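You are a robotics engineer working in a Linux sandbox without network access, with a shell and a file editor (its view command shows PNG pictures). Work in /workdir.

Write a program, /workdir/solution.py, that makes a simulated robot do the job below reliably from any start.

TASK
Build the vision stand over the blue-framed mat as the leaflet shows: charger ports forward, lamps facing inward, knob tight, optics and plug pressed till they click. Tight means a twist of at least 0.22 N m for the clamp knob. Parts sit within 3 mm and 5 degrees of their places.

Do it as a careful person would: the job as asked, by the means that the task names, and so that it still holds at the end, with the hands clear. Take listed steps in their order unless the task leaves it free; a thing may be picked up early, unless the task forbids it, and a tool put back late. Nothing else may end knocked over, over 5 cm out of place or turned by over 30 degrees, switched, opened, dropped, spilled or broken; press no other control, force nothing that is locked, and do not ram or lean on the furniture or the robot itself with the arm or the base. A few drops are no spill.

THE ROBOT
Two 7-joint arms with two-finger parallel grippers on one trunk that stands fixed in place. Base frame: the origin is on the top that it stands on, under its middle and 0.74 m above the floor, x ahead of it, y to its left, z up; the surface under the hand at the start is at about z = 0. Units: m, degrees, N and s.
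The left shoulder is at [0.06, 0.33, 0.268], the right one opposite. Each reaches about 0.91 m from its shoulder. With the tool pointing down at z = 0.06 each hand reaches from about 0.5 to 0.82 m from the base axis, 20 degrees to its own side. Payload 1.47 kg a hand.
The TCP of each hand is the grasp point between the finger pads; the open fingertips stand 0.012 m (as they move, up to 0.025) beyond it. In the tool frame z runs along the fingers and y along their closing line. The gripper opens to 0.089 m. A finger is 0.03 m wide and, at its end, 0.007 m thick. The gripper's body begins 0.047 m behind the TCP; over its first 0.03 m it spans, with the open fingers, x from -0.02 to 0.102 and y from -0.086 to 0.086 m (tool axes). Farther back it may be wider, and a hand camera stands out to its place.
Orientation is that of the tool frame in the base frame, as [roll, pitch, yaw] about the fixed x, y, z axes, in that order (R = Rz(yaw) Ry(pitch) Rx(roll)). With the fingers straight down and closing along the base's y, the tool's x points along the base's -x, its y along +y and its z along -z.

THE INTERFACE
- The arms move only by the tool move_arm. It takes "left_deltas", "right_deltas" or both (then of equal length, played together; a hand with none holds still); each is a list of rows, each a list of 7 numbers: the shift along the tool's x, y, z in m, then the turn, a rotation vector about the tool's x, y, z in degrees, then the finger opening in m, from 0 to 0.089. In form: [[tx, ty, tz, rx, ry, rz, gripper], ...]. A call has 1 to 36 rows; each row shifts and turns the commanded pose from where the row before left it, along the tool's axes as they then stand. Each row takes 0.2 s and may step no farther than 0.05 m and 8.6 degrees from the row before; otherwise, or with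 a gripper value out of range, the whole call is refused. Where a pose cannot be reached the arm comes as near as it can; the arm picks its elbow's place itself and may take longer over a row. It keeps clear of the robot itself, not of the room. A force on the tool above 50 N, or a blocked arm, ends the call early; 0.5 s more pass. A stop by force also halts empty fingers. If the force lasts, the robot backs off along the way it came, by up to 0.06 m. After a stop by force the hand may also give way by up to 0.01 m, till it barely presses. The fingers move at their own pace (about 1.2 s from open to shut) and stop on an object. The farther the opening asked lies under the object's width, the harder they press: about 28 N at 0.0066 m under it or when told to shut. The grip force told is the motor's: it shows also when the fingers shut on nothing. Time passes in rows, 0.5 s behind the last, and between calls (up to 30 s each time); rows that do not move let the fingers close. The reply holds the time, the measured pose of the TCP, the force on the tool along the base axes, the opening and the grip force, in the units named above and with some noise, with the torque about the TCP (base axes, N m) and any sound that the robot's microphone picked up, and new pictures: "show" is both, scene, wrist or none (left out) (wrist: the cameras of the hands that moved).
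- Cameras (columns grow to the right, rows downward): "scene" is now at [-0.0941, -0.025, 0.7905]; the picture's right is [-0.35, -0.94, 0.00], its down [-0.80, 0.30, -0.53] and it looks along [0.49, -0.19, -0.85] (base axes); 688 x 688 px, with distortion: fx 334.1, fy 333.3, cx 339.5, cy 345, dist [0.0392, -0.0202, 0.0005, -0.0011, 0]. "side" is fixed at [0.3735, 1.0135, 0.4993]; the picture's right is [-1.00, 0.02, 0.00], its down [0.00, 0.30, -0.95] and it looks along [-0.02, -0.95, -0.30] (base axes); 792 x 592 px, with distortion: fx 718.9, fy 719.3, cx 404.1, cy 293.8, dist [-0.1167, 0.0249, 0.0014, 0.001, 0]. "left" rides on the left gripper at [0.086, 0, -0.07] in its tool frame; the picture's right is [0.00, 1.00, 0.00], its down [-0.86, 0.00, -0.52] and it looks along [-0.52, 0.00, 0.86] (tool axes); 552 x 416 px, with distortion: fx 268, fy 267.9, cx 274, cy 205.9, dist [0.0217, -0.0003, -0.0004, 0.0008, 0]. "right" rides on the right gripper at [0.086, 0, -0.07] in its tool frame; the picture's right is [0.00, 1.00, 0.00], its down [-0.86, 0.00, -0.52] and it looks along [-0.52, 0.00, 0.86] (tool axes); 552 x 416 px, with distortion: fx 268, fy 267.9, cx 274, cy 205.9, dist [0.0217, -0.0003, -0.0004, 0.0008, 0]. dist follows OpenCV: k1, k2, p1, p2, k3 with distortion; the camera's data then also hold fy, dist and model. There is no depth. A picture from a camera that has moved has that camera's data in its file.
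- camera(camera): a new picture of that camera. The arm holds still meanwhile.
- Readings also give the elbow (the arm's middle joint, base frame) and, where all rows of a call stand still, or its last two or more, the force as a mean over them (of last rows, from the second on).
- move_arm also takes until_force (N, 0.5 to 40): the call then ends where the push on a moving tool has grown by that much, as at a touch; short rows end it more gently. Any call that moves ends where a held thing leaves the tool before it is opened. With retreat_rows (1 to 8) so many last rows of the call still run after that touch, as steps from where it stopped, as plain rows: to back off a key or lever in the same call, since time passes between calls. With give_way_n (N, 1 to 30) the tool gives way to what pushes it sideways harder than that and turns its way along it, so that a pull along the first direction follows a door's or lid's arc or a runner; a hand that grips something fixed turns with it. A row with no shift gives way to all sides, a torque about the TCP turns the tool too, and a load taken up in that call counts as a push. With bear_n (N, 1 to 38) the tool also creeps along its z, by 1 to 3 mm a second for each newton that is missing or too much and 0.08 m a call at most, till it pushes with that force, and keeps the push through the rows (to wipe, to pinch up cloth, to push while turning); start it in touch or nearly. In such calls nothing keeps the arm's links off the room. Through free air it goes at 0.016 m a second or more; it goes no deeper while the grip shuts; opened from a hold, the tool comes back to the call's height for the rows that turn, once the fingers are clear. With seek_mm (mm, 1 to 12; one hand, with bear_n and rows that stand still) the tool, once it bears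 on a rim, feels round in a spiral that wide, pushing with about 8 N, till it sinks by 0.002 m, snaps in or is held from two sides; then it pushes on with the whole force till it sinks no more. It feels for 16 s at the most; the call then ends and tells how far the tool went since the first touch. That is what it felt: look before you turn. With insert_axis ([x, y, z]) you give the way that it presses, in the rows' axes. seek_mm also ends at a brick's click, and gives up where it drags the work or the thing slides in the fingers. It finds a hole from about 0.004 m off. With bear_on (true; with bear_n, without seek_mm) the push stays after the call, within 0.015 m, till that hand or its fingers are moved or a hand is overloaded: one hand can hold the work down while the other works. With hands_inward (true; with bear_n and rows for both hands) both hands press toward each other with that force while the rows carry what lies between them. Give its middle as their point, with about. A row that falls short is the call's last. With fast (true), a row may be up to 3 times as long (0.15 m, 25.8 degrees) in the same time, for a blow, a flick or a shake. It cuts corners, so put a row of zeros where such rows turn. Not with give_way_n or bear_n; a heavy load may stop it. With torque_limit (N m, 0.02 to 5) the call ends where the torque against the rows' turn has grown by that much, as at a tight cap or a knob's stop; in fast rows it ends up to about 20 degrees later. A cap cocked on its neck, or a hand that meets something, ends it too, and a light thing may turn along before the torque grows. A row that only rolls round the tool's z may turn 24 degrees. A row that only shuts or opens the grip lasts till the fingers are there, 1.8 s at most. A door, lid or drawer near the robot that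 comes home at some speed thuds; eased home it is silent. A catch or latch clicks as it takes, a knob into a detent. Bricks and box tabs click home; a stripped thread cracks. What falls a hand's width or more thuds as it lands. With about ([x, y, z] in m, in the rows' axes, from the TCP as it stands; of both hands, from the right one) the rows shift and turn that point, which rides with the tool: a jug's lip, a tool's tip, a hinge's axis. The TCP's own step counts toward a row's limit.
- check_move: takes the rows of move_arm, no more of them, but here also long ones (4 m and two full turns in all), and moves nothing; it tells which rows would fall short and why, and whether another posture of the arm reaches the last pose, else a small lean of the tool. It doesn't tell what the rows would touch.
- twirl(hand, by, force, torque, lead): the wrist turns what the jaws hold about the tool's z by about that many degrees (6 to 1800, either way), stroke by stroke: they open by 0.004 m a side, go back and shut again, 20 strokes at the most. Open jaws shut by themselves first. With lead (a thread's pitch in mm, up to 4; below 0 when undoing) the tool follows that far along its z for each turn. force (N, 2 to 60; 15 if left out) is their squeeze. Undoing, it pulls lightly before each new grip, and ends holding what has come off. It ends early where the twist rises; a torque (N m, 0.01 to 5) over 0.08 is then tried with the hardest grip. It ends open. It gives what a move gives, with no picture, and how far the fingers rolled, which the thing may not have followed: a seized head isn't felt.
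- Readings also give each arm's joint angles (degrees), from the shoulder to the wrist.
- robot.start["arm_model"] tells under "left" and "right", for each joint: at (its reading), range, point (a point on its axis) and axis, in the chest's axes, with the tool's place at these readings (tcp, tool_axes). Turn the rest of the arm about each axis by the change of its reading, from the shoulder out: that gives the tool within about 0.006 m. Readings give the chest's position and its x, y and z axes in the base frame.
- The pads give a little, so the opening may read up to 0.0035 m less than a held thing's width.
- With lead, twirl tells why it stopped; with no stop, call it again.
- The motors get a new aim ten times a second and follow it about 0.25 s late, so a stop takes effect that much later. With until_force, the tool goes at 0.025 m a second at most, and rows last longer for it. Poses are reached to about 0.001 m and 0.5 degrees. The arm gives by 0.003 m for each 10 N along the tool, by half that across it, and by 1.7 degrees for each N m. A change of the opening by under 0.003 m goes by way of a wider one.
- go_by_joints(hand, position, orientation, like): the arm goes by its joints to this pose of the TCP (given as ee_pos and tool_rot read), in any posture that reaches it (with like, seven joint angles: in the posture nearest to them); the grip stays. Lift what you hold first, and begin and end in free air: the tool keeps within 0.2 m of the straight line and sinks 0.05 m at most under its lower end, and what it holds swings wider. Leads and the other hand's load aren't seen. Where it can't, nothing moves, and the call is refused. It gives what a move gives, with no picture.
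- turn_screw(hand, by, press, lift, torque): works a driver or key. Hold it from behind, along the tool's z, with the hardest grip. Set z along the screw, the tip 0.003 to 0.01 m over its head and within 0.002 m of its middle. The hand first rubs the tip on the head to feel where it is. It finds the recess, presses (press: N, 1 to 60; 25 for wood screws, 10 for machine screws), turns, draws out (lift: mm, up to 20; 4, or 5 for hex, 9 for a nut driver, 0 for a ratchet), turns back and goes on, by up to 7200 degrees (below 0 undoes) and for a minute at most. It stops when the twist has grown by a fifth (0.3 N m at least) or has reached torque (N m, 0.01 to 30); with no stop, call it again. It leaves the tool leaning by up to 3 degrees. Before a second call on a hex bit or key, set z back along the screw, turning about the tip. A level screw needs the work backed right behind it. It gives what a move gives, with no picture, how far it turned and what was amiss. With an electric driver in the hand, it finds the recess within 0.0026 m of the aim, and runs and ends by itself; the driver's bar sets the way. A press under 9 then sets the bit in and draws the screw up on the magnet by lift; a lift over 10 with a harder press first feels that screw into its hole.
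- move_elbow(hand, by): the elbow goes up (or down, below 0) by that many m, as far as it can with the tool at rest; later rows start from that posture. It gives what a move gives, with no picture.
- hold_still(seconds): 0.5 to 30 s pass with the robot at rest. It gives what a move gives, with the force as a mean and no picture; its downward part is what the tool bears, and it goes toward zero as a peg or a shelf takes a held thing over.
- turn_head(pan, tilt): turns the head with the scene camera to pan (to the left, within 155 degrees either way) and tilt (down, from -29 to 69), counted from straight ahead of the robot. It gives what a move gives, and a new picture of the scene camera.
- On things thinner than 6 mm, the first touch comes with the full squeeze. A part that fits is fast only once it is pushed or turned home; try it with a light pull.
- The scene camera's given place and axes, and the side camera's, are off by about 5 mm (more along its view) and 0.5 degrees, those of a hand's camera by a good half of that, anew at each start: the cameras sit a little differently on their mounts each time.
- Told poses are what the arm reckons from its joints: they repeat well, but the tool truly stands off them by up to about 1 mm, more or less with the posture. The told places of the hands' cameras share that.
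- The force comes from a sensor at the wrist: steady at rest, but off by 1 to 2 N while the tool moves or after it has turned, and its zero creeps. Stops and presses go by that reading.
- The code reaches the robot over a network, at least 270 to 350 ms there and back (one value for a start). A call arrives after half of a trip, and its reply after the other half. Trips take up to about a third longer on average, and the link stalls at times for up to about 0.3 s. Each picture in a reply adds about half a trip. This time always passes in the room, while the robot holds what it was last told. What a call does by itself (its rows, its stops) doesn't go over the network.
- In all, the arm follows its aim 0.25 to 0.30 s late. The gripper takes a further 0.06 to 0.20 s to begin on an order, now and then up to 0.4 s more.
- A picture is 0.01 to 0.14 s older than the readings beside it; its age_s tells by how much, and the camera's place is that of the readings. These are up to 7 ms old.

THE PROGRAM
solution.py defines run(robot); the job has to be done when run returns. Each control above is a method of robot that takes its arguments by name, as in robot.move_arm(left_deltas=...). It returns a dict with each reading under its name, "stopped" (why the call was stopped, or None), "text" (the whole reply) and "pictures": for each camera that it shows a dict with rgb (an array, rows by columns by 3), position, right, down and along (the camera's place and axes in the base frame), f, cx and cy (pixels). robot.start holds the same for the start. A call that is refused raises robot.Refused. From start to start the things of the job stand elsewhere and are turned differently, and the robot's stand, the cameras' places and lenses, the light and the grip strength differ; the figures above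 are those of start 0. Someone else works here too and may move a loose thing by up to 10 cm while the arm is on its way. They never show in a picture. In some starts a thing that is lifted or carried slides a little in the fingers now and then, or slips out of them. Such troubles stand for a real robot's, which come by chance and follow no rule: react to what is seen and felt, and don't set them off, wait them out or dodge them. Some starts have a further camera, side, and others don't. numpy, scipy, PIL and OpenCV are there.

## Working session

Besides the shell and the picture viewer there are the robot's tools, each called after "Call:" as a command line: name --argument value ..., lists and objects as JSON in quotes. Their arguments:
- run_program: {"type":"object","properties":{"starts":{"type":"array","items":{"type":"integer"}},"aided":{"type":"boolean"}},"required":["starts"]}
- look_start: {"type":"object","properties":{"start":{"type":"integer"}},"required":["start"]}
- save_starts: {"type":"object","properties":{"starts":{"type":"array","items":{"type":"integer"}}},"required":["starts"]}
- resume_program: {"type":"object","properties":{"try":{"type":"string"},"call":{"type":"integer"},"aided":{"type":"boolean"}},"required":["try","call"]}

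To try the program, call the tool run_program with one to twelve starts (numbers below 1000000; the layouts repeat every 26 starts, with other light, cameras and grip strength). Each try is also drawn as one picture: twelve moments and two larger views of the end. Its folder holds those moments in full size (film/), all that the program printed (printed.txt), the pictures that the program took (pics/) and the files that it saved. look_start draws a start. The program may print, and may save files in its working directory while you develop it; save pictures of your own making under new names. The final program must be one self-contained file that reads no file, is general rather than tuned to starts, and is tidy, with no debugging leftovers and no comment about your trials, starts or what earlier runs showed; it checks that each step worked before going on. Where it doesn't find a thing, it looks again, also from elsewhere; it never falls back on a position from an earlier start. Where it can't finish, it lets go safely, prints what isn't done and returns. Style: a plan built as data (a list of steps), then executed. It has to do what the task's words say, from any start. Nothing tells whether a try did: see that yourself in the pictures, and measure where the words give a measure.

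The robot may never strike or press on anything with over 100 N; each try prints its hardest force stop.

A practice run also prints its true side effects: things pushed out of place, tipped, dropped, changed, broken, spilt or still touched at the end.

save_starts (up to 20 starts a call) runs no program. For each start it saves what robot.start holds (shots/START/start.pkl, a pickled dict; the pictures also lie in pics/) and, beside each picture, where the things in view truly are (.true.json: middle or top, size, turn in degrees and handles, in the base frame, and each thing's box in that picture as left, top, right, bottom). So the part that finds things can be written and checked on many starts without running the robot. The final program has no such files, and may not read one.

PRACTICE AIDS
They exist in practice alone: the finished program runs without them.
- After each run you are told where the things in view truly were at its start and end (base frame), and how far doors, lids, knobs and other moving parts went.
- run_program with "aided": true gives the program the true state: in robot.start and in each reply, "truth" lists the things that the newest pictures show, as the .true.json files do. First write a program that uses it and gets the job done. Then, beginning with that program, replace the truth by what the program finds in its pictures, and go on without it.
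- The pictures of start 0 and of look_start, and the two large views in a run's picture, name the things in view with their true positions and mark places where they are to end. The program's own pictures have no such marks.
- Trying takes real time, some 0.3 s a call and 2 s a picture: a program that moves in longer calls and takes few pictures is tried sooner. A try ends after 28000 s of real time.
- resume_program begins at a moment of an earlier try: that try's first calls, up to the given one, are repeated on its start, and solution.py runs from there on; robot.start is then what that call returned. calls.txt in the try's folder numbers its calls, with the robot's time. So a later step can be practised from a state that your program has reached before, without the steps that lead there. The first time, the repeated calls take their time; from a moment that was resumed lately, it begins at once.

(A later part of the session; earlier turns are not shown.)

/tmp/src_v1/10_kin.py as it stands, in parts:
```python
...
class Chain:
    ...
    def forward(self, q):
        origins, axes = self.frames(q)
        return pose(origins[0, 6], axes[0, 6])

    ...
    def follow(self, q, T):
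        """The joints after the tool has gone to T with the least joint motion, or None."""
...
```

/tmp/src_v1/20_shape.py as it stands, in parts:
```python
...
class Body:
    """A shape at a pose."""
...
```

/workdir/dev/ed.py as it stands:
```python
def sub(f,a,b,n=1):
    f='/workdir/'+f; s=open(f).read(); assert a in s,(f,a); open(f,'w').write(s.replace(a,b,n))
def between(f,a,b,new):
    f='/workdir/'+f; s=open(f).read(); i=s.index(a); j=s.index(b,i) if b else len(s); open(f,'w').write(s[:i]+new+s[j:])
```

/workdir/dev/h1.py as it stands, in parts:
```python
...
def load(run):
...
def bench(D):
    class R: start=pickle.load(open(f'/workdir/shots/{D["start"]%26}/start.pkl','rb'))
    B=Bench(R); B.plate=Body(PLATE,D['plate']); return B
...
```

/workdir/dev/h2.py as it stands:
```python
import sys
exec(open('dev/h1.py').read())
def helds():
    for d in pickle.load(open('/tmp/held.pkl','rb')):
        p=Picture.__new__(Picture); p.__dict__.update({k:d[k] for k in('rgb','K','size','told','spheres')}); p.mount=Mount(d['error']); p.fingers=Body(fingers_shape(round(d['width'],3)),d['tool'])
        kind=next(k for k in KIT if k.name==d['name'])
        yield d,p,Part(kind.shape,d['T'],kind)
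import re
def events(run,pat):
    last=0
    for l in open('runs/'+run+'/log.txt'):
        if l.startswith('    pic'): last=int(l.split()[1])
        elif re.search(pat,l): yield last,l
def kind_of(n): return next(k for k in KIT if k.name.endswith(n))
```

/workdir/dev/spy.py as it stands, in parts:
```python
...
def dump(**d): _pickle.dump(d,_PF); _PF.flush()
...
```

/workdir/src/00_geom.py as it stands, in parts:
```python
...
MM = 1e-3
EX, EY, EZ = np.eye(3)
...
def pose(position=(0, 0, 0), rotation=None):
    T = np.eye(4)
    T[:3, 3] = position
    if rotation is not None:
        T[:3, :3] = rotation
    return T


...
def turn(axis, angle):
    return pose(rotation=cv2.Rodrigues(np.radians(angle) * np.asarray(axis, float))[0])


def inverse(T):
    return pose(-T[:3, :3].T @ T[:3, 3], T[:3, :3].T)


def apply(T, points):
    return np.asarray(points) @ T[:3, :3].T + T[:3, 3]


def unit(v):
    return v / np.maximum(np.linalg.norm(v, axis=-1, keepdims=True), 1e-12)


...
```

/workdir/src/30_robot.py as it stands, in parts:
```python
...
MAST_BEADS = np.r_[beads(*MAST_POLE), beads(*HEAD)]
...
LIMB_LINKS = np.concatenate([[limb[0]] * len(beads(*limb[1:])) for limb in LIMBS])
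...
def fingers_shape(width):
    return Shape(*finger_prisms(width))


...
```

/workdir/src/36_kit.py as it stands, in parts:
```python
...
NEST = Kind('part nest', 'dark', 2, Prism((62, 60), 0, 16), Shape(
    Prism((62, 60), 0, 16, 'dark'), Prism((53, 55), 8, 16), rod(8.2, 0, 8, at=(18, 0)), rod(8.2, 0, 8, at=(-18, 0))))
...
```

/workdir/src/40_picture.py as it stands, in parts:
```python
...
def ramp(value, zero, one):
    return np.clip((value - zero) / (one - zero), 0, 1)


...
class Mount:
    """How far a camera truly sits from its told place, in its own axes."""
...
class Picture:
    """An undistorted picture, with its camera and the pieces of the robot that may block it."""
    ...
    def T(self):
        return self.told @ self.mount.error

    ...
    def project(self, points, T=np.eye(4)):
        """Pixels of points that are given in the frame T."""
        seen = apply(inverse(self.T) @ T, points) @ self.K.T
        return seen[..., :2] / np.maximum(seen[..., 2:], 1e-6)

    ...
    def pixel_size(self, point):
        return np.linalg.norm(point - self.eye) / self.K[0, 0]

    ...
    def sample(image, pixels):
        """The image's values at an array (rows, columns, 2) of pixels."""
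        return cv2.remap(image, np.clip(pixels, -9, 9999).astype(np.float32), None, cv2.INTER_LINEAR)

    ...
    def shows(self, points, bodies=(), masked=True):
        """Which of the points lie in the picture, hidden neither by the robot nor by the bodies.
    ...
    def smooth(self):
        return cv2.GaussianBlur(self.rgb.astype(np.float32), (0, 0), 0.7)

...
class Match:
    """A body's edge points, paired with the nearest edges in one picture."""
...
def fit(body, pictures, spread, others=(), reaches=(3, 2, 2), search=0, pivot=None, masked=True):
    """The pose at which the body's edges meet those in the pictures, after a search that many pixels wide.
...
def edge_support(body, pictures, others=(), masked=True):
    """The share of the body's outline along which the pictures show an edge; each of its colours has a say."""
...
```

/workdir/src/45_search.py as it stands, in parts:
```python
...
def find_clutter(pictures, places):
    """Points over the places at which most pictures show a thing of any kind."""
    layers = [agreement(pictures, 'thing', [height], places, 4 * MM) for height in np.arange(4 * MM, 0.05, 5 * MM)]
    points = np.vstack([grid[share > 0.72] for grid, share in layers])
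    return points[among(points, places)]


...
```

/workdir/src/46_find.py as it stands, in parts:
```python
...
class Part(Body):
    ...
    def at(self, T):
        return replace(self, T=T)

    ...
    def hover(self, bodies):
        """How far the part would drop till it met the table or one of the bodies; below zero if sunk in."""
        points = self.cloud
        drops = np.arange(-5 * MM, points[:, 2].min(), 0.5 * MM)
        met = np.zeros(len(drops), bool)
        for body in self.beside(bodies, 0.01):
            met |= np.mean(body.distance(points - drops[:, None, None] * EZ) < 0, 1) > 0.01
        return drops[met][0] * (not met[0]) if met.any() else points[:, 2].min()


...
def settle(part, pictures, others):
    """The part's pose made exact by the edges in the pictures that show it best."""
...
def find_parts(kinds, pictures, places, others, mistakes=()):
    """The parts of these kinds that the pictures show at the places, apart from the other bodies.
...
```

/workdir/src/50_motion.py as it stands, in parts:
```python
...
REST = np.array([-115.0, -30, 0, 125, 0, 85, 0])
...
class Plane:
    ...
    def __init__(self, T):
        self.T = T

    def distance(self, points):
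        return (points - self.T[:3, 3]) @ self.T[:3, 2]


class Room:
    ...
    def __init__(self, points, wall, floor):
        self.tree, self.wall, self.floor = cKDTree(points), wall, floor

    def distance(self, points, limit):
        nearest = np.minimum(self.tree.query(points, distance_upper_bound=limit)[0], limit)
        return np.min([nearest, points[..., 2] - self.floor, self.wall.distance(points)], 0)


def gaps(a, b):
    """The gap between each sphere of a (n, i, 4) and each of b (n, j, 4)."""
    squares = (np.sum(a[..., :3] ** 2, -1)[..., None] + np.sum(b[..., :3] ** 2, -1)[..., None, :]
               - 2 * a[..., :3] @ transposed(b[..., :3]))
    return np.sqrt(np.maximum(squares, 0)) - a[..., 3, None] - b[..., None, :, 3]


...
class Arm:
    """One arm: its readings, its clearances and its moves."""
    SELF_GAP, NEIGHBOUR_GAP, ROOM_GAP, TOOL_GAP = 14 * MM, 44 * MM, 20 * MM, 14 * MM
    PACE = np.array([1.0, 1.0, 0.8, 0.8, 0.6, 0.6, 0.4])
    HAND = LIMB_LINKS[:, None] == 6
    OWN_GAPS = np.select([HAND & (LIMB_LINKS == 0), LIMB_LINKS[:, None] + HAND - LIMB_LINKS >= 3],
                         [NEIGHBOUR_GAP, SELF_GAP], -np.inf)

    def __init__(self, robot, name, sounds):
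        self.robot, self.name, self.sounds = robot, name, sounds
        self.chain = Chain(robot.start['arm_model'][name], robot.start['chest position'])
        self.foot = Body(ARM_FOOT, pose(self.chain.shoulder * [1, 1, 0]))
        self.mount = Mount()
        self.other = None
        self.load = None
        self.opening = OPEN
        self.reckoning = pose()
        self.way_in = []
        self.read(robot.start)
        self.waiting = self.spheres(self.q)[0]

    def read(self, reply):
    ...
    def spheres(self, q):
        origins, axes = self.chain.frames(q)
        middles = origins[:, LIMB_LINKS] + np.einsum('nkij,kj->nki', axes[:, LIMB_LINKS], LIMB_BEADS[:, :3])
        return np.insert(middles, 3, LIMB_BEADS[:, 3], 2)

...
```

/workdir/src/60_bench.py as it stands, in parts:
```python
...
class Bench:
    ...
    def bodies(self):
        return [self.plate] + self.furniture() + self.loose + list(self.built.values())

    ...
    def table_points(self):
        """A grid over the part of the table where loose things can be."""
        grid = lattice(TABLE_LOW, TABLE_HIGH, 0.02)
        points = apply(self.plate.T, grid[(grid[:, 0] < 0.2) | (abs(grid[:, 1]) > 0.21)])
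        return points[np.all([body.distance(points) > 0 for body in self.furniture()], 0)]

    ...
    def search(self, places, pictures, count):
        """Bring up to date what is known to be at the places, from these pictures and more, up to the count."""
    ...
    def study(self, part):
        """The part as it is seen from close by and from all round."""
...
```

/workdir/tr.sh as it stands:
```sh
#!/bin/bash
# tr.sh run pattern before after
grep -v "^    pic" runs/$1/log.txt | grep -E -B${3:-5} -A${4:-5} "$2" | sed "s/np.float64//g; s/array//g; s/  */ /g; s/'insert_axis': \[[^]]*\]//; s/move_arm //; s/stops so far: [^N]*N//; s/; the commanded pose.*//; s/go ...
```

View /workdir/pics/a.png

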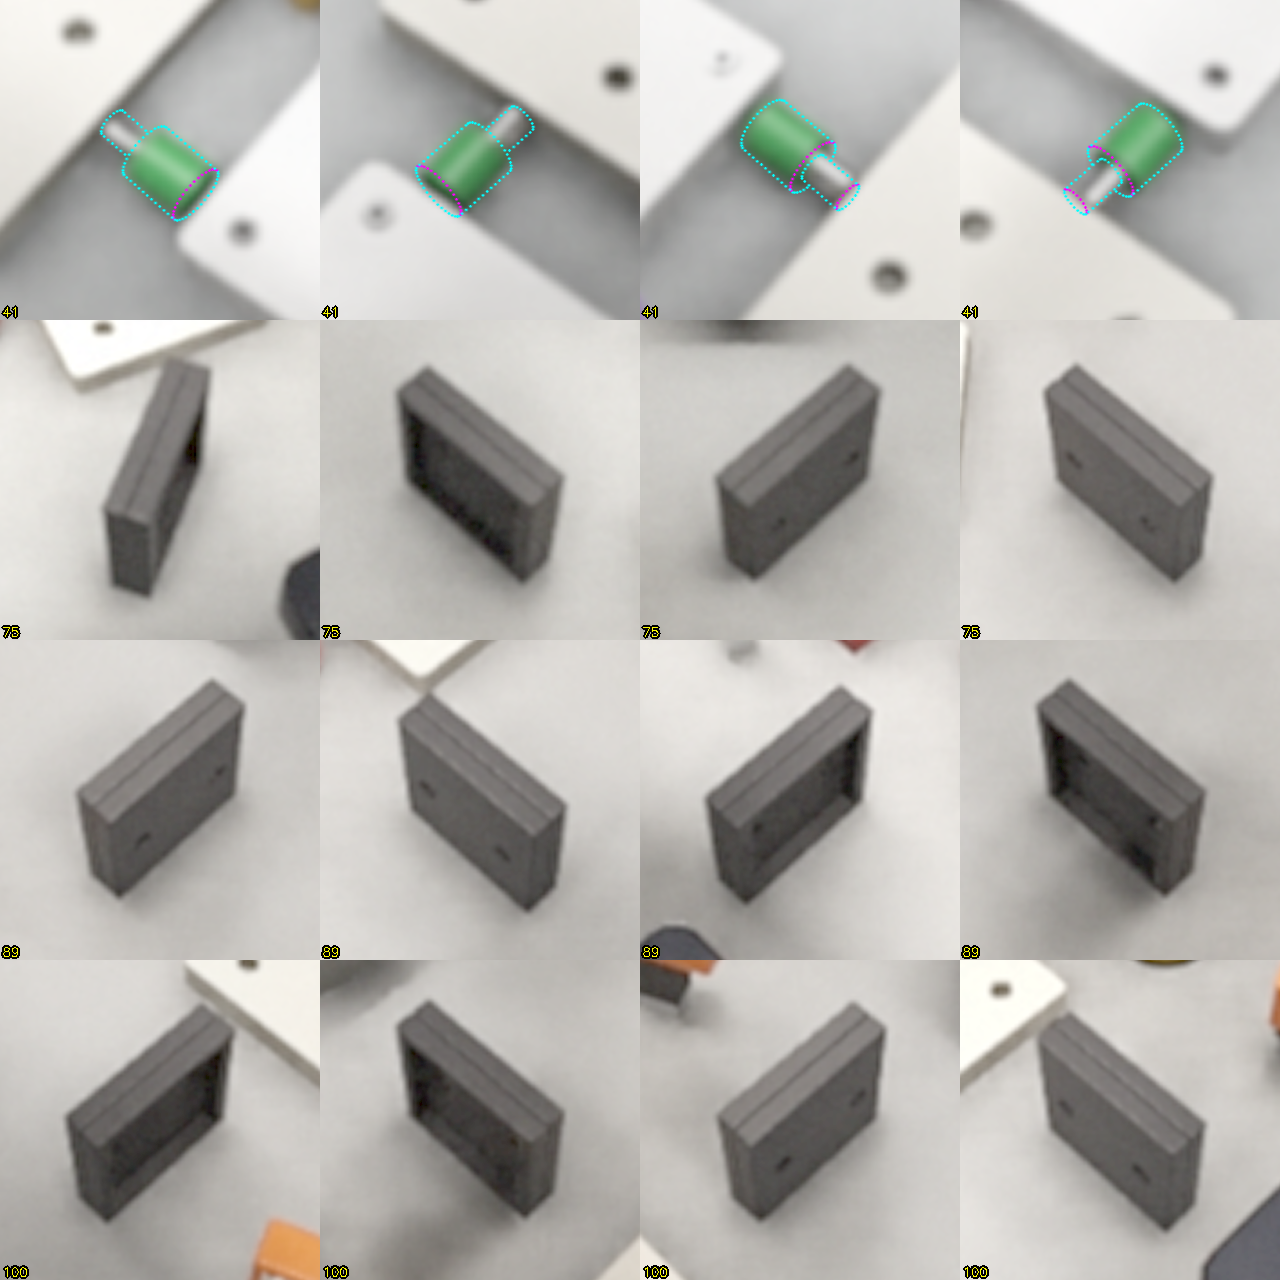

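```bash
cd /workdir && export OMP_NUM_THREADS=1 OPENBLAS_NUM_THREADS=1; cat src/20_shape.py | sed -n 1,201p; cat > /tmp/a.py <<'E'
exec(open('dev/h2.py').read())
run='028_start4'; D=load('runs/'+run); P=D['pics']; B=bench(D); k=NEST
for i,l in events(run,'^study.*nest'):
    pos=np.array(eval(re.search(r"'TRUE', (\[.*?\])",l).group(1))); pics=P[i-3:i+1]
    f=find_parts([k],pics,np.array([pos]),B.bodies())[0]; m=pose(k.shape.middle)
    print(i,pos,round(f.tilt),f.T[:3,2])
    for fl in (0,180):
        o=[settle(f.at(f.T@m@turn(EX,fl)@turn(EZ,a)@inverse(m)),pics,B.bodies()) for a in (0,90)]
        print('    ',fl,[(round(float(x.rating),2),round(float(edge_support(x,pics,B.bodies())),2),round(x.tilt)) for x in o])
E
python3 /tmp/a.py
```

```text
# ---------------------------------------------------------------- shapes

class Prism:
    """An upright prism on a rounded rectangle, given in mm. One without a colour is a hole."""

    def __init__(self, size, bottom, top, colour=None, at=(0, 0), corner=0.0):
        self.half = np.array(size) * MM / 2
        self.bottom, self.top = bottom * MM, top * MM
        self.colour = colour
        self.at = np.array(at) * MM
        self.corner = corner * MM

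    def distance(self, x, y, z):
        """Signed distance from the surface, below zero inside."""
        dx = abs(x - self.at[0]) - (self.half[0] - self.corner)
        dy = abs(y - self.at[1]) - (self.half[1] - self.corner)
        side = self.join(dx, dy) - self.corner
        return self.join(side, np.maximum(self.bottom - z, z - self.top))

    @staticmethod
    def join(a, b):
        return np.sqrt(np.maximum(a, 0) ** 2 + np.maximum(b, 0) ** 2) + np.minimum(np.maximum(a, b), 0)

    def corners(self):
        """For each corner, counterclockwise: the middle of its rounding and the normals beside it."""
        normals = [EX, EY, -EX, -EY, EX]
        return [(np.r_[self.at + (a + b)[:2] * (self.half - self.corner), 0], a, b)
                for a, b in itertools.pairwise(normals)]

    def outline(self, spacing):
        """Points round the section at z = 0, and their normals."""
        points, normals, corners = [], [], self.corners()
        for (middle, a, b), (following, _, _) in zip(corners, corners[1:] + corners[:1]):
            arc = spaced(0, np.pi / 2, self.corner * np.pi / 2, spacing)[:, None]
            line = spaced(0, 1, np.linalg.norm(following - middle), spacing)[:, None]
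            normals += [a * np.cos(arc) + b * np.sin(arc), b + 0 * line]
            points += [middle + 0 * arc, middle + (following - middle) * line]
        normals = np.vstack(normals)
        return np.vstack(points) + self.corner * normals, normals

    def heights(self, spacing):
        return spaced(self.bottom, self.top, self.top - self.bottom, spacing)

    def surface(self, spacing):
        """Points on all faces, and their normals."""
        ring, outward = self.outline(spacing)
        grid = np.array(list(itertools.product(*(spaced(-h, h, 2 * h, spacing) for h in self.half))))
        grid = grid + self.at
        cap = np.c_[grid, 0 * grid[:, 0]][self.distance(*grid.T, (self.bottom + self.top) / 2) < 0]
        faces = [(ring + z * EZ, outward) for z in self.heights(spacing)]
        faces += [(cap + self.top * EZ, EZ + 0 * cap), (cap + self.bottom * EZ, -EZ + 0 * cap)]
        return map(np.vstack, zip(*faces))

    def creases(self, spacing):
        """Points on the sharp edges, and the normals of the two faces that meet there."""
        ring, outward = self.outline(spacing)
        side = 1 if self.colour else -1
        edges = [(ring + z * EZ, side * outward, cap + 0 * ring)
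                 for z, cap in ((self.top, EZ), (self.bottom, -EZ))]
        if not self.corner:
            up = self.heights(spacing)[:, None] * EZ
            edges += [(middle + up, side * a + 0 * up, side * b + 0 * up)
                      for middle, a, b in self.corners()]
        return map(np.vstack, zip(*edges))

    def flanks(self, eye, spacing):
        """Points where lines of sight graze the rounded corners, and their normals."""
        found = [(np.zeros((0, 3)), np.zeros((0, 3)))]
        up = self.heights(spacing)[:, None] * EZ
        for middle, a, b in self.corners():
            way = (eye - middle)[:2]
            if np.hypot(*way) > self.corner:
                for side in (1, -1):
                    angle = np.arctan2(way[1], way[0]) + side * np.arccos(self.corner / np.hypot(*way))
                    normal = np.array([np.cos(angle), np.sin(angle), 0])
                    if normal @ a > 0 and normal @ b >= 0:
                        found.append((middle + self.corner * normal + up, normal + 0 * up))
        return map(np.vstack, zip(*found))


def rod(diameter, bottom, top, colour=None, at=(0, 0)):
    return Prism((diameter, diameter), bottom, top, colour, at, diameter / 2)


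def spaced(first, last, length, spacing):
    """The middles of the equal pieces, no longer than spacing, that a stretch is cut into."""
    count = int(np.ceil(length / spacing - 1e-6))
    return first + (last - first) * (np.arange(count) + 0.5) / max(count, 1)


class Shape:
    """A body made by adding prisms and cutting holes, in the order given. Prints colour what lies in them."""

    def __init__(self, *prisms, prints=(), spacing=2.0):
        self.prisms, self.prints = prisms, prints
        self.spacing = spacing * MM
        solid = [p for p in prisms if p.colour]
        self.low = np.min([np.r_[p.at - p.half, p.bottom] for p in solid], 0)
        self.high = np.max([np.r_[p.at + p.half, p.top] for p in solid], 0)
        self.middle = (self.low + self.high) / 2
        self.radius = np.linalg.norm(self.high - self.low) / 2

    def distance(self, points):
        x, y, z = np.ascontiguousarray(np.moveaxis(points, -1, 0))
        nearest = np.inf
        for prism in self.prisms:
            d = prism.distance(x, y, z)
            nearest = np.minimum(nearest, d) if prism.colour else np.maximum(nearest, -d)
        return nearest

    @cached_property
    def skin(self):
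        """Points on the outside, their normals and their colours."""
        pieces = []
        for prism in self.prisms:
            points, normals = prism.surface(self.spacing)
            normals = normals if prism.colour else -normals
            bare = ((self.distance(points + 2e-5 * normals) > 0)
                    & (self.distance(points - 2e-5 * normals) < 0))
            pieces.append((points[bare], normals[bare], np.full(bare.sum(), prism.colour or 'any')))
        points, normals, colours = map(np.concatenate, zip(*pieces))
        for prism in self.prints:
            colours = np.where(prism.distance(*points.T) < 0, prism.colour, colours)
        return points, normals, colours

    @cached_property
    def creases(self):
        """Points on the outside edges, the normals of both faces, and the colours."""
        pieces = []
        for prism in self.prisms:
            points, a, b = prism.creases(self.spacing)
            bare = ((self.distance(points + 2e-5 * (a + b)) > 0)
                    | (self.distance(points + 2e-5 * (a - b)) > 0))
            bare &= self.distance(points - 2e-5 * (a + b)) < 0
            pieces.append((points[bare], a[bare], b[bare], np.full(bare.sum(), prism.colour or 'any')))
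        return tuple(map(np.concatenate, zip(*pieces)))

    @cached_property
    def cloud(self):
        """Points all over the outside, for clearance checks."""
        return np.r_[thinned(self.skin[0], 4 * MM), thinned(self.creases[0], 3 * MM)]

    def edges(self, eye):
        """The edges seen from a point: points, tangents, which of them bound a face, and the colours."""
        points, a, b, colours = self.creases
        sees_a, sees_b = (np.sum((eye - points) * n, 1) > 0 for n in (a, b))
        seen = sees_a | sees_b
        pieces = [(points[seen], np.cross(a, b)[seen], (sees_a != sees_b)[seen], colours[seen])]
        for prism in self.prisms:
            if prism.colour and prism.corner and prism.top - prism.bottom > MM:
                points, _ = prism.flanks(eye, self.spacing)
                pieces.append((points, EZ + 0 * points, np.ones(len(points), bool), np.full(len(points), prism.colour)))
        pieces = list(map(np.concatenate, zip(*pieces)))
        seen = ~self.hides(pieces[0], eye)
        return [piece[seen] for piece in pieces]

    def hides(self, points, eye, margin=-0.1 * MM):
        """Which of the points this body, grown by the margin, hides from the eye."""
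        way = eye - points + 1e-12
        ends = (np.array([self.low - margin, self.high + margin])[:, None] - points) / way
        first, last = np.maximum(ends.min(0).max(1), 0), np.minimum(ends.max(0).min(1), 1)
        hidden = last > first
        if hidden.any():
            along = first[hidden, None] + (last - first)[hidden, None] * np.linspace(0.1, 1, 20) ** 1.5
            samples = points[hidden, None] + along[..., None] * way[hidden, None]
            hidden[hidden] = self.distance(samples).min(1) < margin
        return hidden


def thinned(points, cell):
    """One point for each cube of that size."""
    return points[np.unique(np.round(points / cell), axis=0, return_index=True)[1]]


@dataclass(eq=False)
class Body:
    """A shape at a pose."""
    shape: Shape
    T: np.ndarray

    @property
    def middle(self):
        return apply(self.T, self.shape.middle)

    @property
    def cloud(self):
        return apply(self.T, self.shape.cloud)

    def distance(self, points):
        return self.shape.distance(apply(inverse(self.T), points))

    def hides(self, points, eye, margin=-0.1 * MM):
        back = inverse(self.T)
        return self.shape.hides(apply(back, points), apply(back, eye), margin)

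    def beside(self, bodies, reach):
        """Those of the other bodies that may come within that reach of this one."""
        return [body for body in bodies
                if body is not self and body.distance(self.middle[None])[0] < self.shape.radius + reach]


58 [ 0.2  -0.38  0.01] 0 [-0.  0.  1.]
     0 [(0.63, 0.71, 0), (0.54, 0.6, 0)]
     180 [(0.71, 0.81, 180), (0.35, 0.46, 180)]
68 [ 0.39 -0.21  0.03] 180 [-0.  0. -1.]
     0 [(0.59, 0.63, 180), (0.29, 0.31, 180)]
     180 [(0.31, 0.34, 0), (0.32, 0.34, 0)]
75 [0.15 0.02 0.03] 90 [0.7  0.71 0.01]
     0 [(0.46, 0.59, 90), (0.53, 0.54, 90)]
     180 [(0.72, 0.8, 90), (0.65, 0.73, 90)]
82 [0.09 0.14 0.03] 90 [-0.71  0.7   0.  ]
     0 [(0.68, 0.7, 90), (0.64, 0.65, 90)]
     180 [(0.54, 0.76, 90), (0.49, 0.69, 90)]
89 [0.14 0.06 0.03] 90 [-0.01  1.    0.  ]
     0 [(0.48, 0.55, 90), (0.5, 0.57, 90)]
     180 [(0.72, 0.79, 90), (0.63, 0.71, 90)]
100 [ 0.14 -0.02  0.03] 90 [-0.  1.  0.]
     0 [(0.56, 0.65, 90), (0.53, 0.59, 89)]
     180 [(0.75, 0.82, 90), (0.65, 0.73, 90)]
110 [ 0.34 -0.2   0.02] 180 [ 0.  0. -1.]
     0 [(0.75, 0.81, 180), (0.32, 0.34, 180)]
     180 [(0.29, 0.32, 0), (0.26, 0.31, 0)]
```

```bash
cd /workdir && export OMP_NUM_THREADS=1 OPENBLAS_NUM_THREADS=1; cat > dev/mkstudy.py <<'E'
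exec(open('dev/h2.py').read())
out=[]
for run in sorted(sum([glob.glob(f'runs/{r}_*') for r in sys.argv[1:]],[])):
    D=load(run); P=D['pics']
    for i,l in events(run[5:],'^study'):
        m=re.match(r"study (\D+) (\d) .*\] (\d+) \[(.*?)\](?: \('TRUE', (\[.*?\]), (\S+), (\d+))?",l)
        n=int(m.group(2))
        if n<2: continue
        out.append(dict(run=run[5:],i=i,name=m.group(1),tilt=int(m.group(3)),pos=np.array(m.group(4).split(),float)/1e3,true=m.group(5) and (np.array(eval(m.group(5))),float(m.group(6)),int(m.group(7))),plate=D['plate'],start=D['start'],
          pics=[dict(rgb=cv2.imencode('.png',p.rgb)[1],K=p.K,size=p.size,told=p.told,error=p.mount.error,spheres=p.spheres,width=p.width,tool=p.fingers.T) for p in P[i-n+1:i+1]]))
pickle.dump(out,open('/tmp/study.pkl','wb')); print(len(out))
E
cat >> dev/h2.py <<'E'
def unslim(d):
    p=Picture.__new__(Picture); p.__dict__.update({k:d[k] for k in('K','size','told','spheres')}); p.rgb=cv2.imdecode(d['rgb'],1); p.mount=Mount(d['error']); p.fingers=Body(fingers_shape(round(d['width'],3)),d['tool']); return p
def studies(pat):
    for d in pickle.load(open('/tmp/study.pkl','rb')):
        if re.search(pat,d['name']): yield d,[unslim(p) for p in d['pics']],bench(d),kind_of(d['name'])
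E
python3 dev/mkstudy.py 020 028; cat > /tmp/a.py <<'E'
exec(open('dev/h2.py').read())
def shade(part,pics):
    # brightness of the pocket's walls against its rim
    pts,nrm,col=part.shape.skin; out=[]
    wall=(col=='any')&(abs(nrm[:,2])<.1)&(pts[:,2]>.009)&(pts[:,2]<.015); rim=(nrm[:,2]>.9)&(pts[:,2]>.0155)
    for p in pics:
        P=apply(part.T,pts); N=nrm@part.T[:3,:3].T
        s=(np.sum(unit(p.eye-P)*N,1)>.15)&p.shows(P,[part])
        if (s&wall).sum()>10 and (s&rim).sum()>10:
            v=lambda m:np.median(p.sample(p.smooth(),p.project(P[s&m])[None])[0].mean(1))
            out.append(v(wall)/v(rim))
    return np.array(out)
def evid(body,pics,others):
    t=0
    for picture in pics:
        match, near = Match(body, picture, 3, others), max(1, 0.8 * MM / picture.pixel_size(body.middle))
        f=ramp(abs(match.offset), near + 1, near) * ramp(match.contrast, 0.04, 0.16)
        t+=match.length@(f-.3)
    return t
for d,pics,B,k in studies('nest'):
    f=find_parts([k],pics,np.array([d['pos']]),B.bodies())[0]; m=pose(k.shape.middle)
    o=[f.at(f.T@m@turn(EX,fl)@turn(EZ,a)@inverse(m)) for fl in (0,180) for a in (0,90)]
    o=[x.at(fit(x,pics,(2,2,.3,0,0,3),B.bodies(),search=6)) for x in o]
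    print(d['run'],d['i'],d['true'][2],[round(x.tilt) for x in o[::2]],[round(evid(x,pics,B.bodies())) for x in o],shade(o[0],pics),shade(o[2],pics))
E
python3 /tmp/a.py
```

```text
150
020_start1 75 0 [0, 180] [181, 121, 132, 103] [0.23 0.49 0.52 0.58] []
020_start14 84 0 [0, 180] [215, 161, 146, 124] [0.28 0.3  0.31 0.23] []
020_start17 81 0 [0, 180] [225, 150, 145, 109] [0.37 0.22 0.29 0.32] []
020_start2 62 0 [0, 180] [258, 189, 166, 123] [0.34 0.23 0.36 0.36] []
020_start4 49 0 [0, 180] [197, 139, 146, 83] [0.33 0.64 0.52 0.37] []
020_start5 73 0 [0, 180] [262, 202, 170, 103] [0.61 0.26 0.34 0.56] []
020_start7 43 0 [0, 180] [125, 98, 83, 66] [0.27 0.57] []Traceback (most recent call last):
  File "/tmp/a.py", line 21, in <module>
    f=find_parts([k],pics,np.array([d['pos']]),B.bodies())[0]; m=pose(k.shape.middle)
      ~~~~~~~~~~~~~~~~~~~~~~~~~~~~~~~~~~~~~~~~~~~~~~~~~~~~^^^
IndexError: list index out of range
```

```bash
cd /workdir && export OMP_NUM_THREADS=1 OPENBLAS_NUM_THREADS=1; sed -i "s/    f=find_parts(\[k\],pics,np.array(\[d\['pos'\]\]),B.bodies())\[0\]; m=/    f=find_parts([k],pics,d['pos']+lattice((-.03,-.03),(.04,.04),.02),B.bodies())\n    if not f: print('NONE',d['run'],d['i'],len(pics),d['pos'],d['true']); continue\n    f=f[0]; m=/" /tmp/a.py; python3 /tmp/a.py | tail -n +8
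```

```text
NONE 020_start9 42 3 [ 0.06 -0.22  0.01] (array([ 0.06, -0.22,  0.01]), 77.0, 0)
028_start2 84 0 [0, 180] [259, 175, 171, 130] [0.31 0.22 0.34 0.35] []
028_start26 127 0 [0, 180] [225, 151, 157, 127] [0.36 0.3  0.37 0.42] []
028_start32 70 0 [0, 180] [237, 150, 152, 107] [0.32 0.2  0.3  0.31] []
028_start32 78 0 [180, 0] [142, 109, 241, 180] [] [0.3  0.24 0.35 0.48]
028_start39 52 0 [0, 180] [222, 160, 154, 103] [0.54 0.32 0.39 0.34] []
028_start4 58 0 [0, 180] [202, 146, 148, 91] [0.34 0.64 0.5  0.36] []
028_start4 68 174 [180, 0] [107, 52, 40, 31] [] [0.84 0.77 0.97 1.07]
028_start4 75 90 [90, 90] [129, 118, 153, 133] [0.46 0.48] [0.65 0.16]
028_start4 82 90 [90, 90] [129, 120, 138, 123] [0.69 0.79] [0.23 0.61]
028_start4 89 90 [90, 90] [114, 121, 145, 140] [0.38 0.62] [0.35 0.22]
028_start4 100 90 [90, 90] [137, 128, 163, 146] [0.51 0.65] [0.28 0.29]
028_start4 110 180 [180, 0] [161, 94, 96, 60] [] [0.94 1.   1.23 1.34]
```

```bash
cd /workdir && for r in 028_start4 028_start32 020_start9; do echo == $r; W=250 ./tr.sh $r "^ *#.*out of reach" 1 0 | sed 's/F \[[^]]*\]//; s/stops so far: [0-9]*//' | grep -v "^--"; done | head -70; cat src/30_robot.py
```

```text
== 028_start4
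recheck green peg [0. 4.57] 0.77 [146.01 -18.66 7.84] ('TRUE', [0.145, -0.019, 0.008], -175.0, 90, [-0.003, 0.019])
 #187 l 9r {'until_force': 5} t 544.2 p [143.2 7.4 43.9]  w 30.4 0.0 left hand out of reach: row 7 (row 7: joint 7 at its end (1 is at the shoulder); short by 0.005 m and 0.0 degrees)
TROUBLE the left arm has no clear way
 #189 l 10r t 562.7 p [143.5 7.1 44.5]  w 30.4 0.2 left hand out of reach: row 1 (row 1: the arm would meet the robot's body; short by 0.01 m and 0.0 degrees) 
TROUBLE the left arm has no clear way
 #190 l 10r t 577.7 p [143.5 7.1 44.5]  w 30.4 0.0 left hand out of reach: row 1 (row 1: the arm would meet the robot's body; short by 0.01 m and 0.0 degrees) 
TROUBLE the left arm has no clear way
 #191 l 10r t 591.4 p [143.5 7.1 44.5]  w 30.4 0.1 left hand out of reach: row 1 (row 1: the arm would meet the robot's body; short by 0.01 m and 0.0 degrees) 
recheck part nest [0. 1.96] 0.47 [145.29 58.5 30.37] ('TRUE', [0.145, 0.06, 0.03], 90.0, 90, [0.0, 0.06])
 #399 l 11r t 1186.6 p [142.5 82.5 153.8]  w 73.5 0.0 left hand out of reach: row 9 (row 9: the arm would meet the robot's body; short by 0.016 m and 0.0 degrees) 
 #402 l 1r PIC t 1196.7 p [144.1 77.5 249.1]  w 73.5 0.0 
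 #403 l 11r t 1200.5 p [144.6 75.7 139.3]  w 73.5 0.0 left hand out of reach: row 10 (row 10: the arm would meet the robot's body; short by 0.01 m and 0.0 degrees) 
 #411 J l REFUSED [-19.74 68.75 143.69 128.43 2.67 60.51 -95.38] it found no way there; nothing moved
 #411 l 12r t 1237.4 p [-63.5 33.6 511.8]  w 73.5 0.0 left hand out of reach: row 11 (row 11: the arm would meet the robot's body; short by 0.009 m and 3.0 degrees) 
 #412 l 3r t 1238.5 p [-63.4 33.6 511.8]  w 73.5 0.1 left hand out of reach: row 1 (row 1: the arm would meet the robot's body; short by 0.02 m and 0.0 degrees) 
recheck part nest [0. 0.3] 0.57 [144.78 -20.65 30.22] ('TRUE', [0.144, -0.021, 0.03], 90.0, 90, [0.0, 0.06])
 #486 l 17r {'until_force': 5} t 1461.8 p [143.7 2. 96.7]  w 76.0 0.0 left hand out of reach: row 7 (row 7: the arm would meet the robot's body; short by 0.005 m and 0.0 degrees) 
== 028_start32
recheck side lamp [0. 0.53] 0.77 [ 139.84 -260.79 31.27] ('TRUE', [0.141, -0.26, 0.032], 18.0, 0, [0.0, 0.064])
 #402 l 15r {'until_force': 5} t 1116.5 p [ 147.5 -256.6 87.5]  w 68.4 0.2 left hand out of reach: row 11 (row 11: the arm would meet the robot's body; short by 0.005 m and 0.0 degrees)
recheck side lamp [0. 0.08] 0.81 [ 142.34 -259.96 31.18] ('TRUE', [0.141, -0.26, 0.032], 18.0, 0, [0.0, 0.064])
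 #413 r 14r {'until_force': 5} t 1149.7 p [ 149.2 -257. 88.4]  w 68.0 0.1 right hand out of reach: row 10 (row 10: the arm would meet the robot's body; short by 0.004 m and 0.0 degrees)
== 020_start9
recheck side lamp [0. 1.79] 0.49 [215.88 212.28 20.33] ('TRUE', [0.216, 0.211, 0.021], -179.0, 64, [-0.017, 0.059])
 #306 r 13r {'until_force': 5} t 922.1 p [227.6 223.8 98.8]  w 29.5 0.1 right hand out of reach: row 2 (row 2: the arm would meet the other arm; short by 0.003 m and 0.0 degrees) 
recheck side lamp [0. 0.2] 0.39 [216.08 212.92 21.02] ('TRUE', [0.216, 0.211, 0.021], -179.0, 64, [-0.017, 0.059])
 #310 r 13r t 945.4 p [245.8 220.3 142.9]  w 29.5 0.1 right hand out of reach: row 12 (row 12: the arm would meet the other arm; short by 0.011 m and 0.0 degrees) 
recheck side lamp [0. 0.5] 0.41 [216.31 213.75 21.55] ('TRUE', [0.216, 0.211, 0.021], -179.0, 64, [-0.017, 0.059])
 #316 r 13r {'until_force': 5} t 991.9 p [228.2 225.6 95.7]  w 29.5 0.1 right hand out of reach: row 3 (row 3: the arm would meet the other arm; short by 0.005 m and 0.0 degrees) 
# ---------------------------------------------------------------- the robot's own shape

OPEN = 0.089
DOWN = pose(rotation=np.diag([-1.0, 1.0, -1.0]))
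HAND_CAMERA = shift(0.086, 0, -0.0695) @ turn(EY, -31.16) @ turn(EZ, 90)
PAD_WIDTH, PAD_LENGTH, PAD_THICKNESS = 30.5, 41, 7

# Capsules along the arm: link, both ends in that link's axes, radius; mm.
LIMBS = [
    (0, (0, 0, -230), (0, 0, 0), 50), (0, (0, 0, 0), (0, 65, 0), 46),
    (1, (0, 68, 0), (0, 68, 105), 44), (1, (0, 68, 105), (0, 0, 105), 44),
    (1, (0, 0, 105), (0, 0, 215), 44),
    (2, (0, 0, 215), (52, 0, 293), 43), (2, (52, 0, 293), (52, -62, 293), 42),
    (3, (0, -66, 0), (-78, -66, 60), 40), (3, (-78, -66, 60), (-78, 0, 60), 40),
    (3, (-78, 0, 60), (-78, 0, 185), 40),
    (4, (0, 0, -157), (0, -52, -85), 31), (4, (0, -52, -85), (0, -50, 0), 35),
    (5, (0, -30, 0), (0, 0, 0), 38), (5, (0, 0, 0), (-76, 0, 0), 38),
    (5, (-76, 0, -12), (-76, 0, 90), 40),
    (6, (2, -16, -125), (5, -24, -70), 34), (6, (2, 16, -125), (5, 24, -70), 34),
    (6, (-35, 0, -110), (-35, 0, -90), 21), (6, (55, 0, -108), (91, 0, -83), 20),
]
MAST_POLE = ((-15, 0, 90), (-160, 0, 740), 25)
HEAD = ((-160, 0, 740), (-130, 0, 800), 90)
MAST_FOOT = Shape(rod(104, 0, 40, 'any', (-16, 0)), Prism((80, 68), 40, 72, 'any', (-16, 0)),
                  Prism((190, 54), 72, 92, 'any', (-23, 0)), spacing=4)
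ARM_FOOT = Shape(rod(128, 0, 12, 'any'), rod(100, 12, 170, 'any'),
                 Prism((60, 56), 12, 50, 'any', (-70, 0)), spacing=4)


def beads(first, last, radius):
    """A capsule given in mm, as spheres (n, 4)."""
    count = 1 + int(np.ceil(np.linalg.norm(np.subtract(last, first)) / (0.8 * radius)))
    return np.linspace((*first, radius), (*last, radius), count) * MM


MAST_BEADS = np.r_[beads(*MAST_POLE), beads(*HEAD)]
LIMB_BEADS = np.vstack([beads(*limb[1:]) for limb in LIMBS])
LIMB_LINKS = np.concatenate([[limb[0]] * len(beads(*limb[1:])) for limb in LIMBS])


def tip_reach(width):
    """How far the fingertips stand beyond the TCP; they swing forward as they close."""
    link, inset = 55 * MM, 9 * MM
    ahead = np.sqrt(link ** 2 - (np.array([width, OPEN]) / 2 - inset) ** 2)
    return 12 * MM + ahead[0] - ahead[1]


def finger_prisms(width):
    """Both pads, then the fingers' backs and their links, in the tool's axes."""
    half, tip = width / MM / 2, tip_reach(width) / MM
    # Width, from and to how far behind the tip, from and to how far out of the pad's face.
    pieces = [(PAD_WIDTH, 0, PAD_LENGTH, 0, PAD_THICKNESS), (18, 10, 42, 6, 14), (26, 40, 54, 0, 20),
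              (28, 50, 62, -10, 28), (14, 58, 70, 5, 36), (14, 66, 92, 10, 48 - half / 7)]
    return [Prism((across, outer - inner), tip - back, tip - front, 'dark',
                  (0, side * (half + (inner + outer) / 2)))
            for across, front, back, inner, outer in pieces for side in (1, -1)]


@lru_cache(40)
def fingers_shape(width):
    return Shape(*finger_prisms(width))


@lru_cache(40)
def gripper_shape(width):
    return Shape(*finger_prisms(width),
                 Prism((54, 108), -85, -46, 'any', (6, 0), 12), Prism((74, 104), -155, -85, 'any', corner=20),
                 Prism((28, 32), -122, -79, 'any', (-37, 0)), Prism((38, 30), -102, -63, 'any', (91, 0)),
                 Prism((40, 14), -128, -88, 'any', (56, 0)), spacing=5)
```

```bash
cd /workdir && export OMP_NUM_THREADS=1 OPENBLAS_NUM_THREADS=1; cat src/10_kin.py; cat > /tmp/a.py <<'E'
exec(open('dev/h2.py').read())
for run in sorted(glob.glob('runs/020_*')+glob.glob('runs/028_*')):
    ev=[(i,l) for i,l in events(run[5:],'^  #.*out of reach')]
    if not ev: continue
    D=load(run); P=D['pics']; B=bench(D)
    for a in B.arms: a.waiting=a.spheres(REST)[0]
    for i,l in ev:
        n=int(l.split()[0][1:]); p=P[i]
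        if n!=p.n+1: continue
        a=B.arms[p.hand=='right']; pos=np.array(re.search(r' p \[(.*?)\]',l).group(1).split(),float)/1e3
        q=p.q; T0=a.chain.forward(q)
        for s in np.linspace(0,1,8): T=T0.copy(); T[:3,3]+=s*(pos-T0[:3,3]); q2=a.chain.follow(q,T); q=q if q2 is None else q2
        S=a.spheres(q); gm=gaps(S,MAST_BEADS)[0]; go=gaps(S,a.other.waiting)[0]; gs=np.where(np.isfinite(a.OWN_GAPS),gaps(S,S)[0],9)
        f=lambda g:np.unravel_index(g.argmin(),g.shape)
        print(run[5:],n,p.hand,re.search(r': (the arm would meet )?([^:]*?); short',l).group(2)[:16],np.round(q).astype(int),'mast %.0f L%d'%(gm.min()*1e3,LIMB_LINKS[f(gm)[0]]),np.round(S[0,f(gm)[0]]*1e3),'other %.0f L%d-%d'%(go.min()*1e3,*LIMB_LINKS[list(f(go))]),'self %.0f L%d-%d'%(gs.min()*1e3,*LIMB_LINKS[list(f(gs))]))
E
python3 /tmp/a.py; grep -rh "check_move" runs/*/printed.txt runs/*/log.txt 2>/dev/null | head -5 | cut -c1-400; grep -l check_move dev/*
```

```text
# ---------------------------------------------------------------- kinematics

def spin(axis, radians):
    """Rotation matrices about the y or z axis for an array of angles."""
    c, s = np.cos(radians), np.sin(radians)
    i, j = {'y': (2, 0), 'z': (0, 1)}[axis]
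    R = np.zeros(np.shape(radians) + (3, 3))
    R[..., 3 - i - j, 3 - i - j] = 1
    R[..., i, i], R[..., j, j], R[..., j, i], R[..., i, j] = c, c, s, -s
    return R


def transposed(R):
    return np.swapaxes(R, -1, -2)


class Chain:
    """One arm's joints, which turn about z, y, z, y, z, y, z when it stands straight up."""

    def __init__(self, model, chest):
        T, points, axes = np.eye(4), [], []
        for point, axis, at in zip(np.array(model['point']), np.array(model['axis']), model['at']):
            points.append(apply(T, point))
            axes.append(T[:3, :3] @ axis)
            T = T @ pose(point) @ turn(unit(axis), -at) @ pose(-point)
        self.shoulder = points[0] + chest
        self.upper = (points[3] - points[0]) * [1, 0, 1]
        self.fore = (points[5] - points[3]) * [1, 0, 1]
        self.hand = (apply(T, model['tcp']) - points[5]) * [1, 0, 1]
        self.tool = np.round(T[:3, :3] @ np.array(model['tool_axes']).T)
        self.sign = np.sign(np.sum(axes, axis=1))
        self.low, self.high = np.array(model['range']).T

    def frames(self, q):
        """Origins (n, 7, 3) and axes (n, 7, 3, 3) of the links; the last is the tool."""
        q = np.radians(np.atleast_2d(q) * self.sign)
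        R, axes = np.eye(3), []
        for i, name in enumerate('zyzyzyz'):
            R = R @ spin(name, q[:, i])
            axes.append(R)
        axes[6] = R @ self.tool
        shoulder = np.broadcast_to(self.shoulder, (len(q), 3))
        elbow = shoulder + axes[2] @ self.upper
        wrist = elbow + axes[3] @ self.fore
        tcp = wrist + axes[5] @ self.hand
        return np.stack([shoulder] * 3 + [elbow, wrist, wrist, tcp], 1), np.stack(axes, 1)

    def forward(self, q):
        origins, axes = self.frames(q)
        return pose(origins[0, 6], axes[0, 6])

    def postures(self, T, step=5.0, margin=1.0):
        """All joint angles (n, 7) that put the tool at T, sampled along the last joint."""
        q7 = np.radians(np.arange(-175 + step / 2, 175, step))
        R6 = T[:3, :3] @ self.tool.T @ spin('z', -q7)
        reach = T[:3, 3] - R6 @ self.hand - self.shoulder
        a, b = np.linalg.norm(self.upper), np.linalg.norm(self.fore)
        bend = (np.sum(reach ** 2, 1) - a * a - b * b) / (2 * a * b)
        q4 = (np.arccos(np.clip(bend, -1, 1)) + np.arctan2(*self.upper[::2])
              - np.arctan2(*self.fore[::2]))
        at4 = spin('y', -q4) @ self.upper + self.fore
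        at6 = np.einsum('nji,nj->ni', R6, reach)
        sine = -at6[:, 1] / np.where(abs(at4[:, 0]) < 1e-9, 1e-9, at4[:, 0])
        ok = np.flatnonzero((abs(bend) < 0.995) & (abs(sine) < 1))
        q5 = np.r_[np.arcsin(sine[ok]), np.pi - np.arcsin(sine[ok])]
        q4, q7, R6, at4, at6 = (v[np.r_[ok, ok]] for v in (q4, q7, R6, at4, at6))
        q6 = np.arctan2(at4[:, 0] * np.cos(q5), at4[:, 2]) - np.arctan2(at6[:, 0], at6[:, 2])
        R3 = R6 @ spin('y', -q6) @ spin('z', -q5) @ spin('y', -q4)
        q1 = np.arctan2(R3[:, 1, 2], R3[:, 0, 2])
        q2 = np.arccos(np.clip(R3[:, 2, 2], -1, 1))
        q3 = np.arctan2(R3[:, 2, 1], -R3[:, 2, 0])
        q = np.r_[np.c_[q1, q2, q3, q4, q5, q6, q7],
                  np.c_[q1 + np.pi, -q2, q3 + np.pi, q4, q5, q6, q7]]
        q = wrap(np.degrees(q)) * self.sign
        q[:, 3] %= 360
        return q[np.all((q > self.low + margin) & (q < self.high - margin), 1)]

    def follow(self, q, T):
        """The joints after the tool has gone to T with the least joint motion, or None."""
        q = np.array(q, float)
        for _ in range(40):
            origins, axes = self.frames(q)
            origins, axes = origins[0], axes[0]
            error = np.r_[T[:3, 3] - origins[6], 0.3 * cv2.Rodrigues(T[:3, :3] @ axes[6].T)[0][:, 0]]
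            size = np.linalg.norm(error)
            if size < 2e-4:
                return q
            about = axes[np.arange(7), :, [2, 1, 2, 1, 2, 1, 2]] * self.sign[:, None]
            J = np.c_[np.cross(about, origins[6] - origins), 0.3 * about].T
            error *= min(1, 0.03 / size)
            for _ in range(2):
                change = np.degrees(J.T @ np.linalg.solve(J @ J.T + 1e-5 * np.eye(6), error))
                blocked = (q + change < self.low + 0.5) | (q + change > self.high - 0.5)
                if not blocked.any():
                    break
                J[:, blocked] = 0
            q = np.clip(q + change, self.low + 0.5, self.high - 0.5)
        return None


020_start1 72 right the robot's body [117 -79   0 159  -4 102 -64] mast 154 L6 [  14. -197.  334.   34.] other 373 L6-1 self 33 L6-0
020_start9 306 right the other arm [ 63  32  13  94 -10  59 -12] mast 198 L1 [  26. -249.  357.   44.] other 60 L5-1 self 81 L6-4
020_start9 310 right the other arm [ 69  45   8  64 -10  91 167] mast 181 L2 [ 141. -100.  438.   43.] other 55 L5-1 self 79 L6-4
020_start9 316 right the other arm [ 63  34  13  92  -9  61 -11] mast 196 L1 [  26. -247.  355.   44.] other 65 L5-1 self 81 L6-4
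028_start32 402 left the robot's body [43 39 35 99 11 49 81] mast 211 L3 [150. 117. 497.  40.] other 57 L6-0 self 78 L6-4
028_start32 413 right the robot's body [-19 -50  55 169  35  85 -22] mast 124 L3 [ -34. -176.  490.   40.] other 340 L3-1 self 42 L4-1
028_start4 187 left joint 7 at its e [  19   -5   54  176  169   53 -174] mast 81 L6 [110.  61.  83.  34.] other 302 L6-0 self 23 L5-0
028_start4 399 left the robot's body [-120   37  140  175 -131  -24   69] mast 143 L6 [118. 128. 207.  34.] other 294 L6-1 self 36 L5-0
028_start4 403 left the robot's body [-110   38  129  176 -131  -16 -113] mast 139 L6 [118. 128. 186.  34.] other 350 L6-1 self 29 L5-0
028_start4 486 left the robot's body [-71  27 128 172 152  29 172] mast 95 L6 [119.  60. 136.  34.] other 282 L6-1 self 42 L5-0
dev/e3.py
dev/e6.py
dev/x0.py
```

```bash
cd /workdir && export OMP_NUM_THREADS=1 OPENBLAS_NUM_THREADS=1; ls /tmp/found*.pkl | tr '\n' ' '; cat dev/ed.py; cat > /tmp/e.py <<'E'
exec(open('dev/ed.py').read())
# hover
sub('src/46_find.py',"""        points = self.cloud
        drops = np.arange(-5 * MM, points[:, 2].min(), 0.5 * MM)
""","""        points, graze = self.cloud, 1.5 * MM
        drops = np.arange(-5 * MM, points[:, 2].min(), 0.5 * MM)
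""")
sub('src/46_find.py',"body.distance(points - drops[:, None, None] * EZ) < 0, 1)","body.distance(points - (drops[:, None, None] + graze) * EZ) < -graze, 1)")
# gaps
sub('src/50_motion.py',"14 * MM, 44 * MM, 20 * MM, 14 * MM","14 * MM, 48 * MM, 20 * MM, 14 * MM")
between('src/50_motion.py',"    HAND = LIMB_LINKS","\n    def __init__(self, robot, name","""    LINK = LIMB_LINKS[:, None]
    OWN_GAPS = np.select([(LINK >= 5) & (LIMB_LINKS == 0), LINK + (LINK == 6) - LIMB_LINKS >= 3],
                         [NEIGHBOUR_GAP, SELF_GAP], -np.inf)
""")
E
python3 /tmp/e.py; cat > dev/mkworld.py <<'E'
exec(open('dev/h1.py').read())
W={}
for f in glob.glob('/tmp/found*.pkl'):
    s=f[10:-4]; r=glob.glob(f'runs/013_start{s}')+glob.glob(f'runs/012_start{s}')
    if not r: continue
    D=load(r[0]); B=bench(D)
    W[int(s)]=dict(plate=D['plate'],start=int(s),things=find_clutter(D['pics'],B.table_points()),loose=pickle.load(open(f,'rb')))
pickle.dump(W,open('dev/worlds.pkl','wb')); print({s:len(w['loose']) for s,w in W.items()})
E
python3 dev/mkworld.py
```

```text
/tmp/found0.pkl /tmp/found1.pkl /tmp/found12.pkl /tmp/found14.pkl /tmp/found17.pkl /tmp/found2.pkl /tmp/found20.pkl /tmp/found22.pkl /tmp/found4.pkl /tmp/found5.pkl /tmp/found6.pkl /tmp/found7.pkl /tmp/found9.pkl def sub(f,a,b,n=1):
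    f='/workdir/'+f; s=open(f).read(); assert a in s,(f,a); open(f,'w').write(s.replace(a,b,n))
def between(f,a,b,new):
    f='/workdir/'+f; s=open(f).read(); i=s.index(a); j=s.index(b,i) if b else len(s); open(f,'w').write(s[:i]+new+s[j:])
{14: 17, 4: 17, 20: 17, 6: 17, 17: 17, 5: 17, 0: 17, 2: 17, 22: 17, 12: 17, 1: 17, 7: 17, 9: 17}
```

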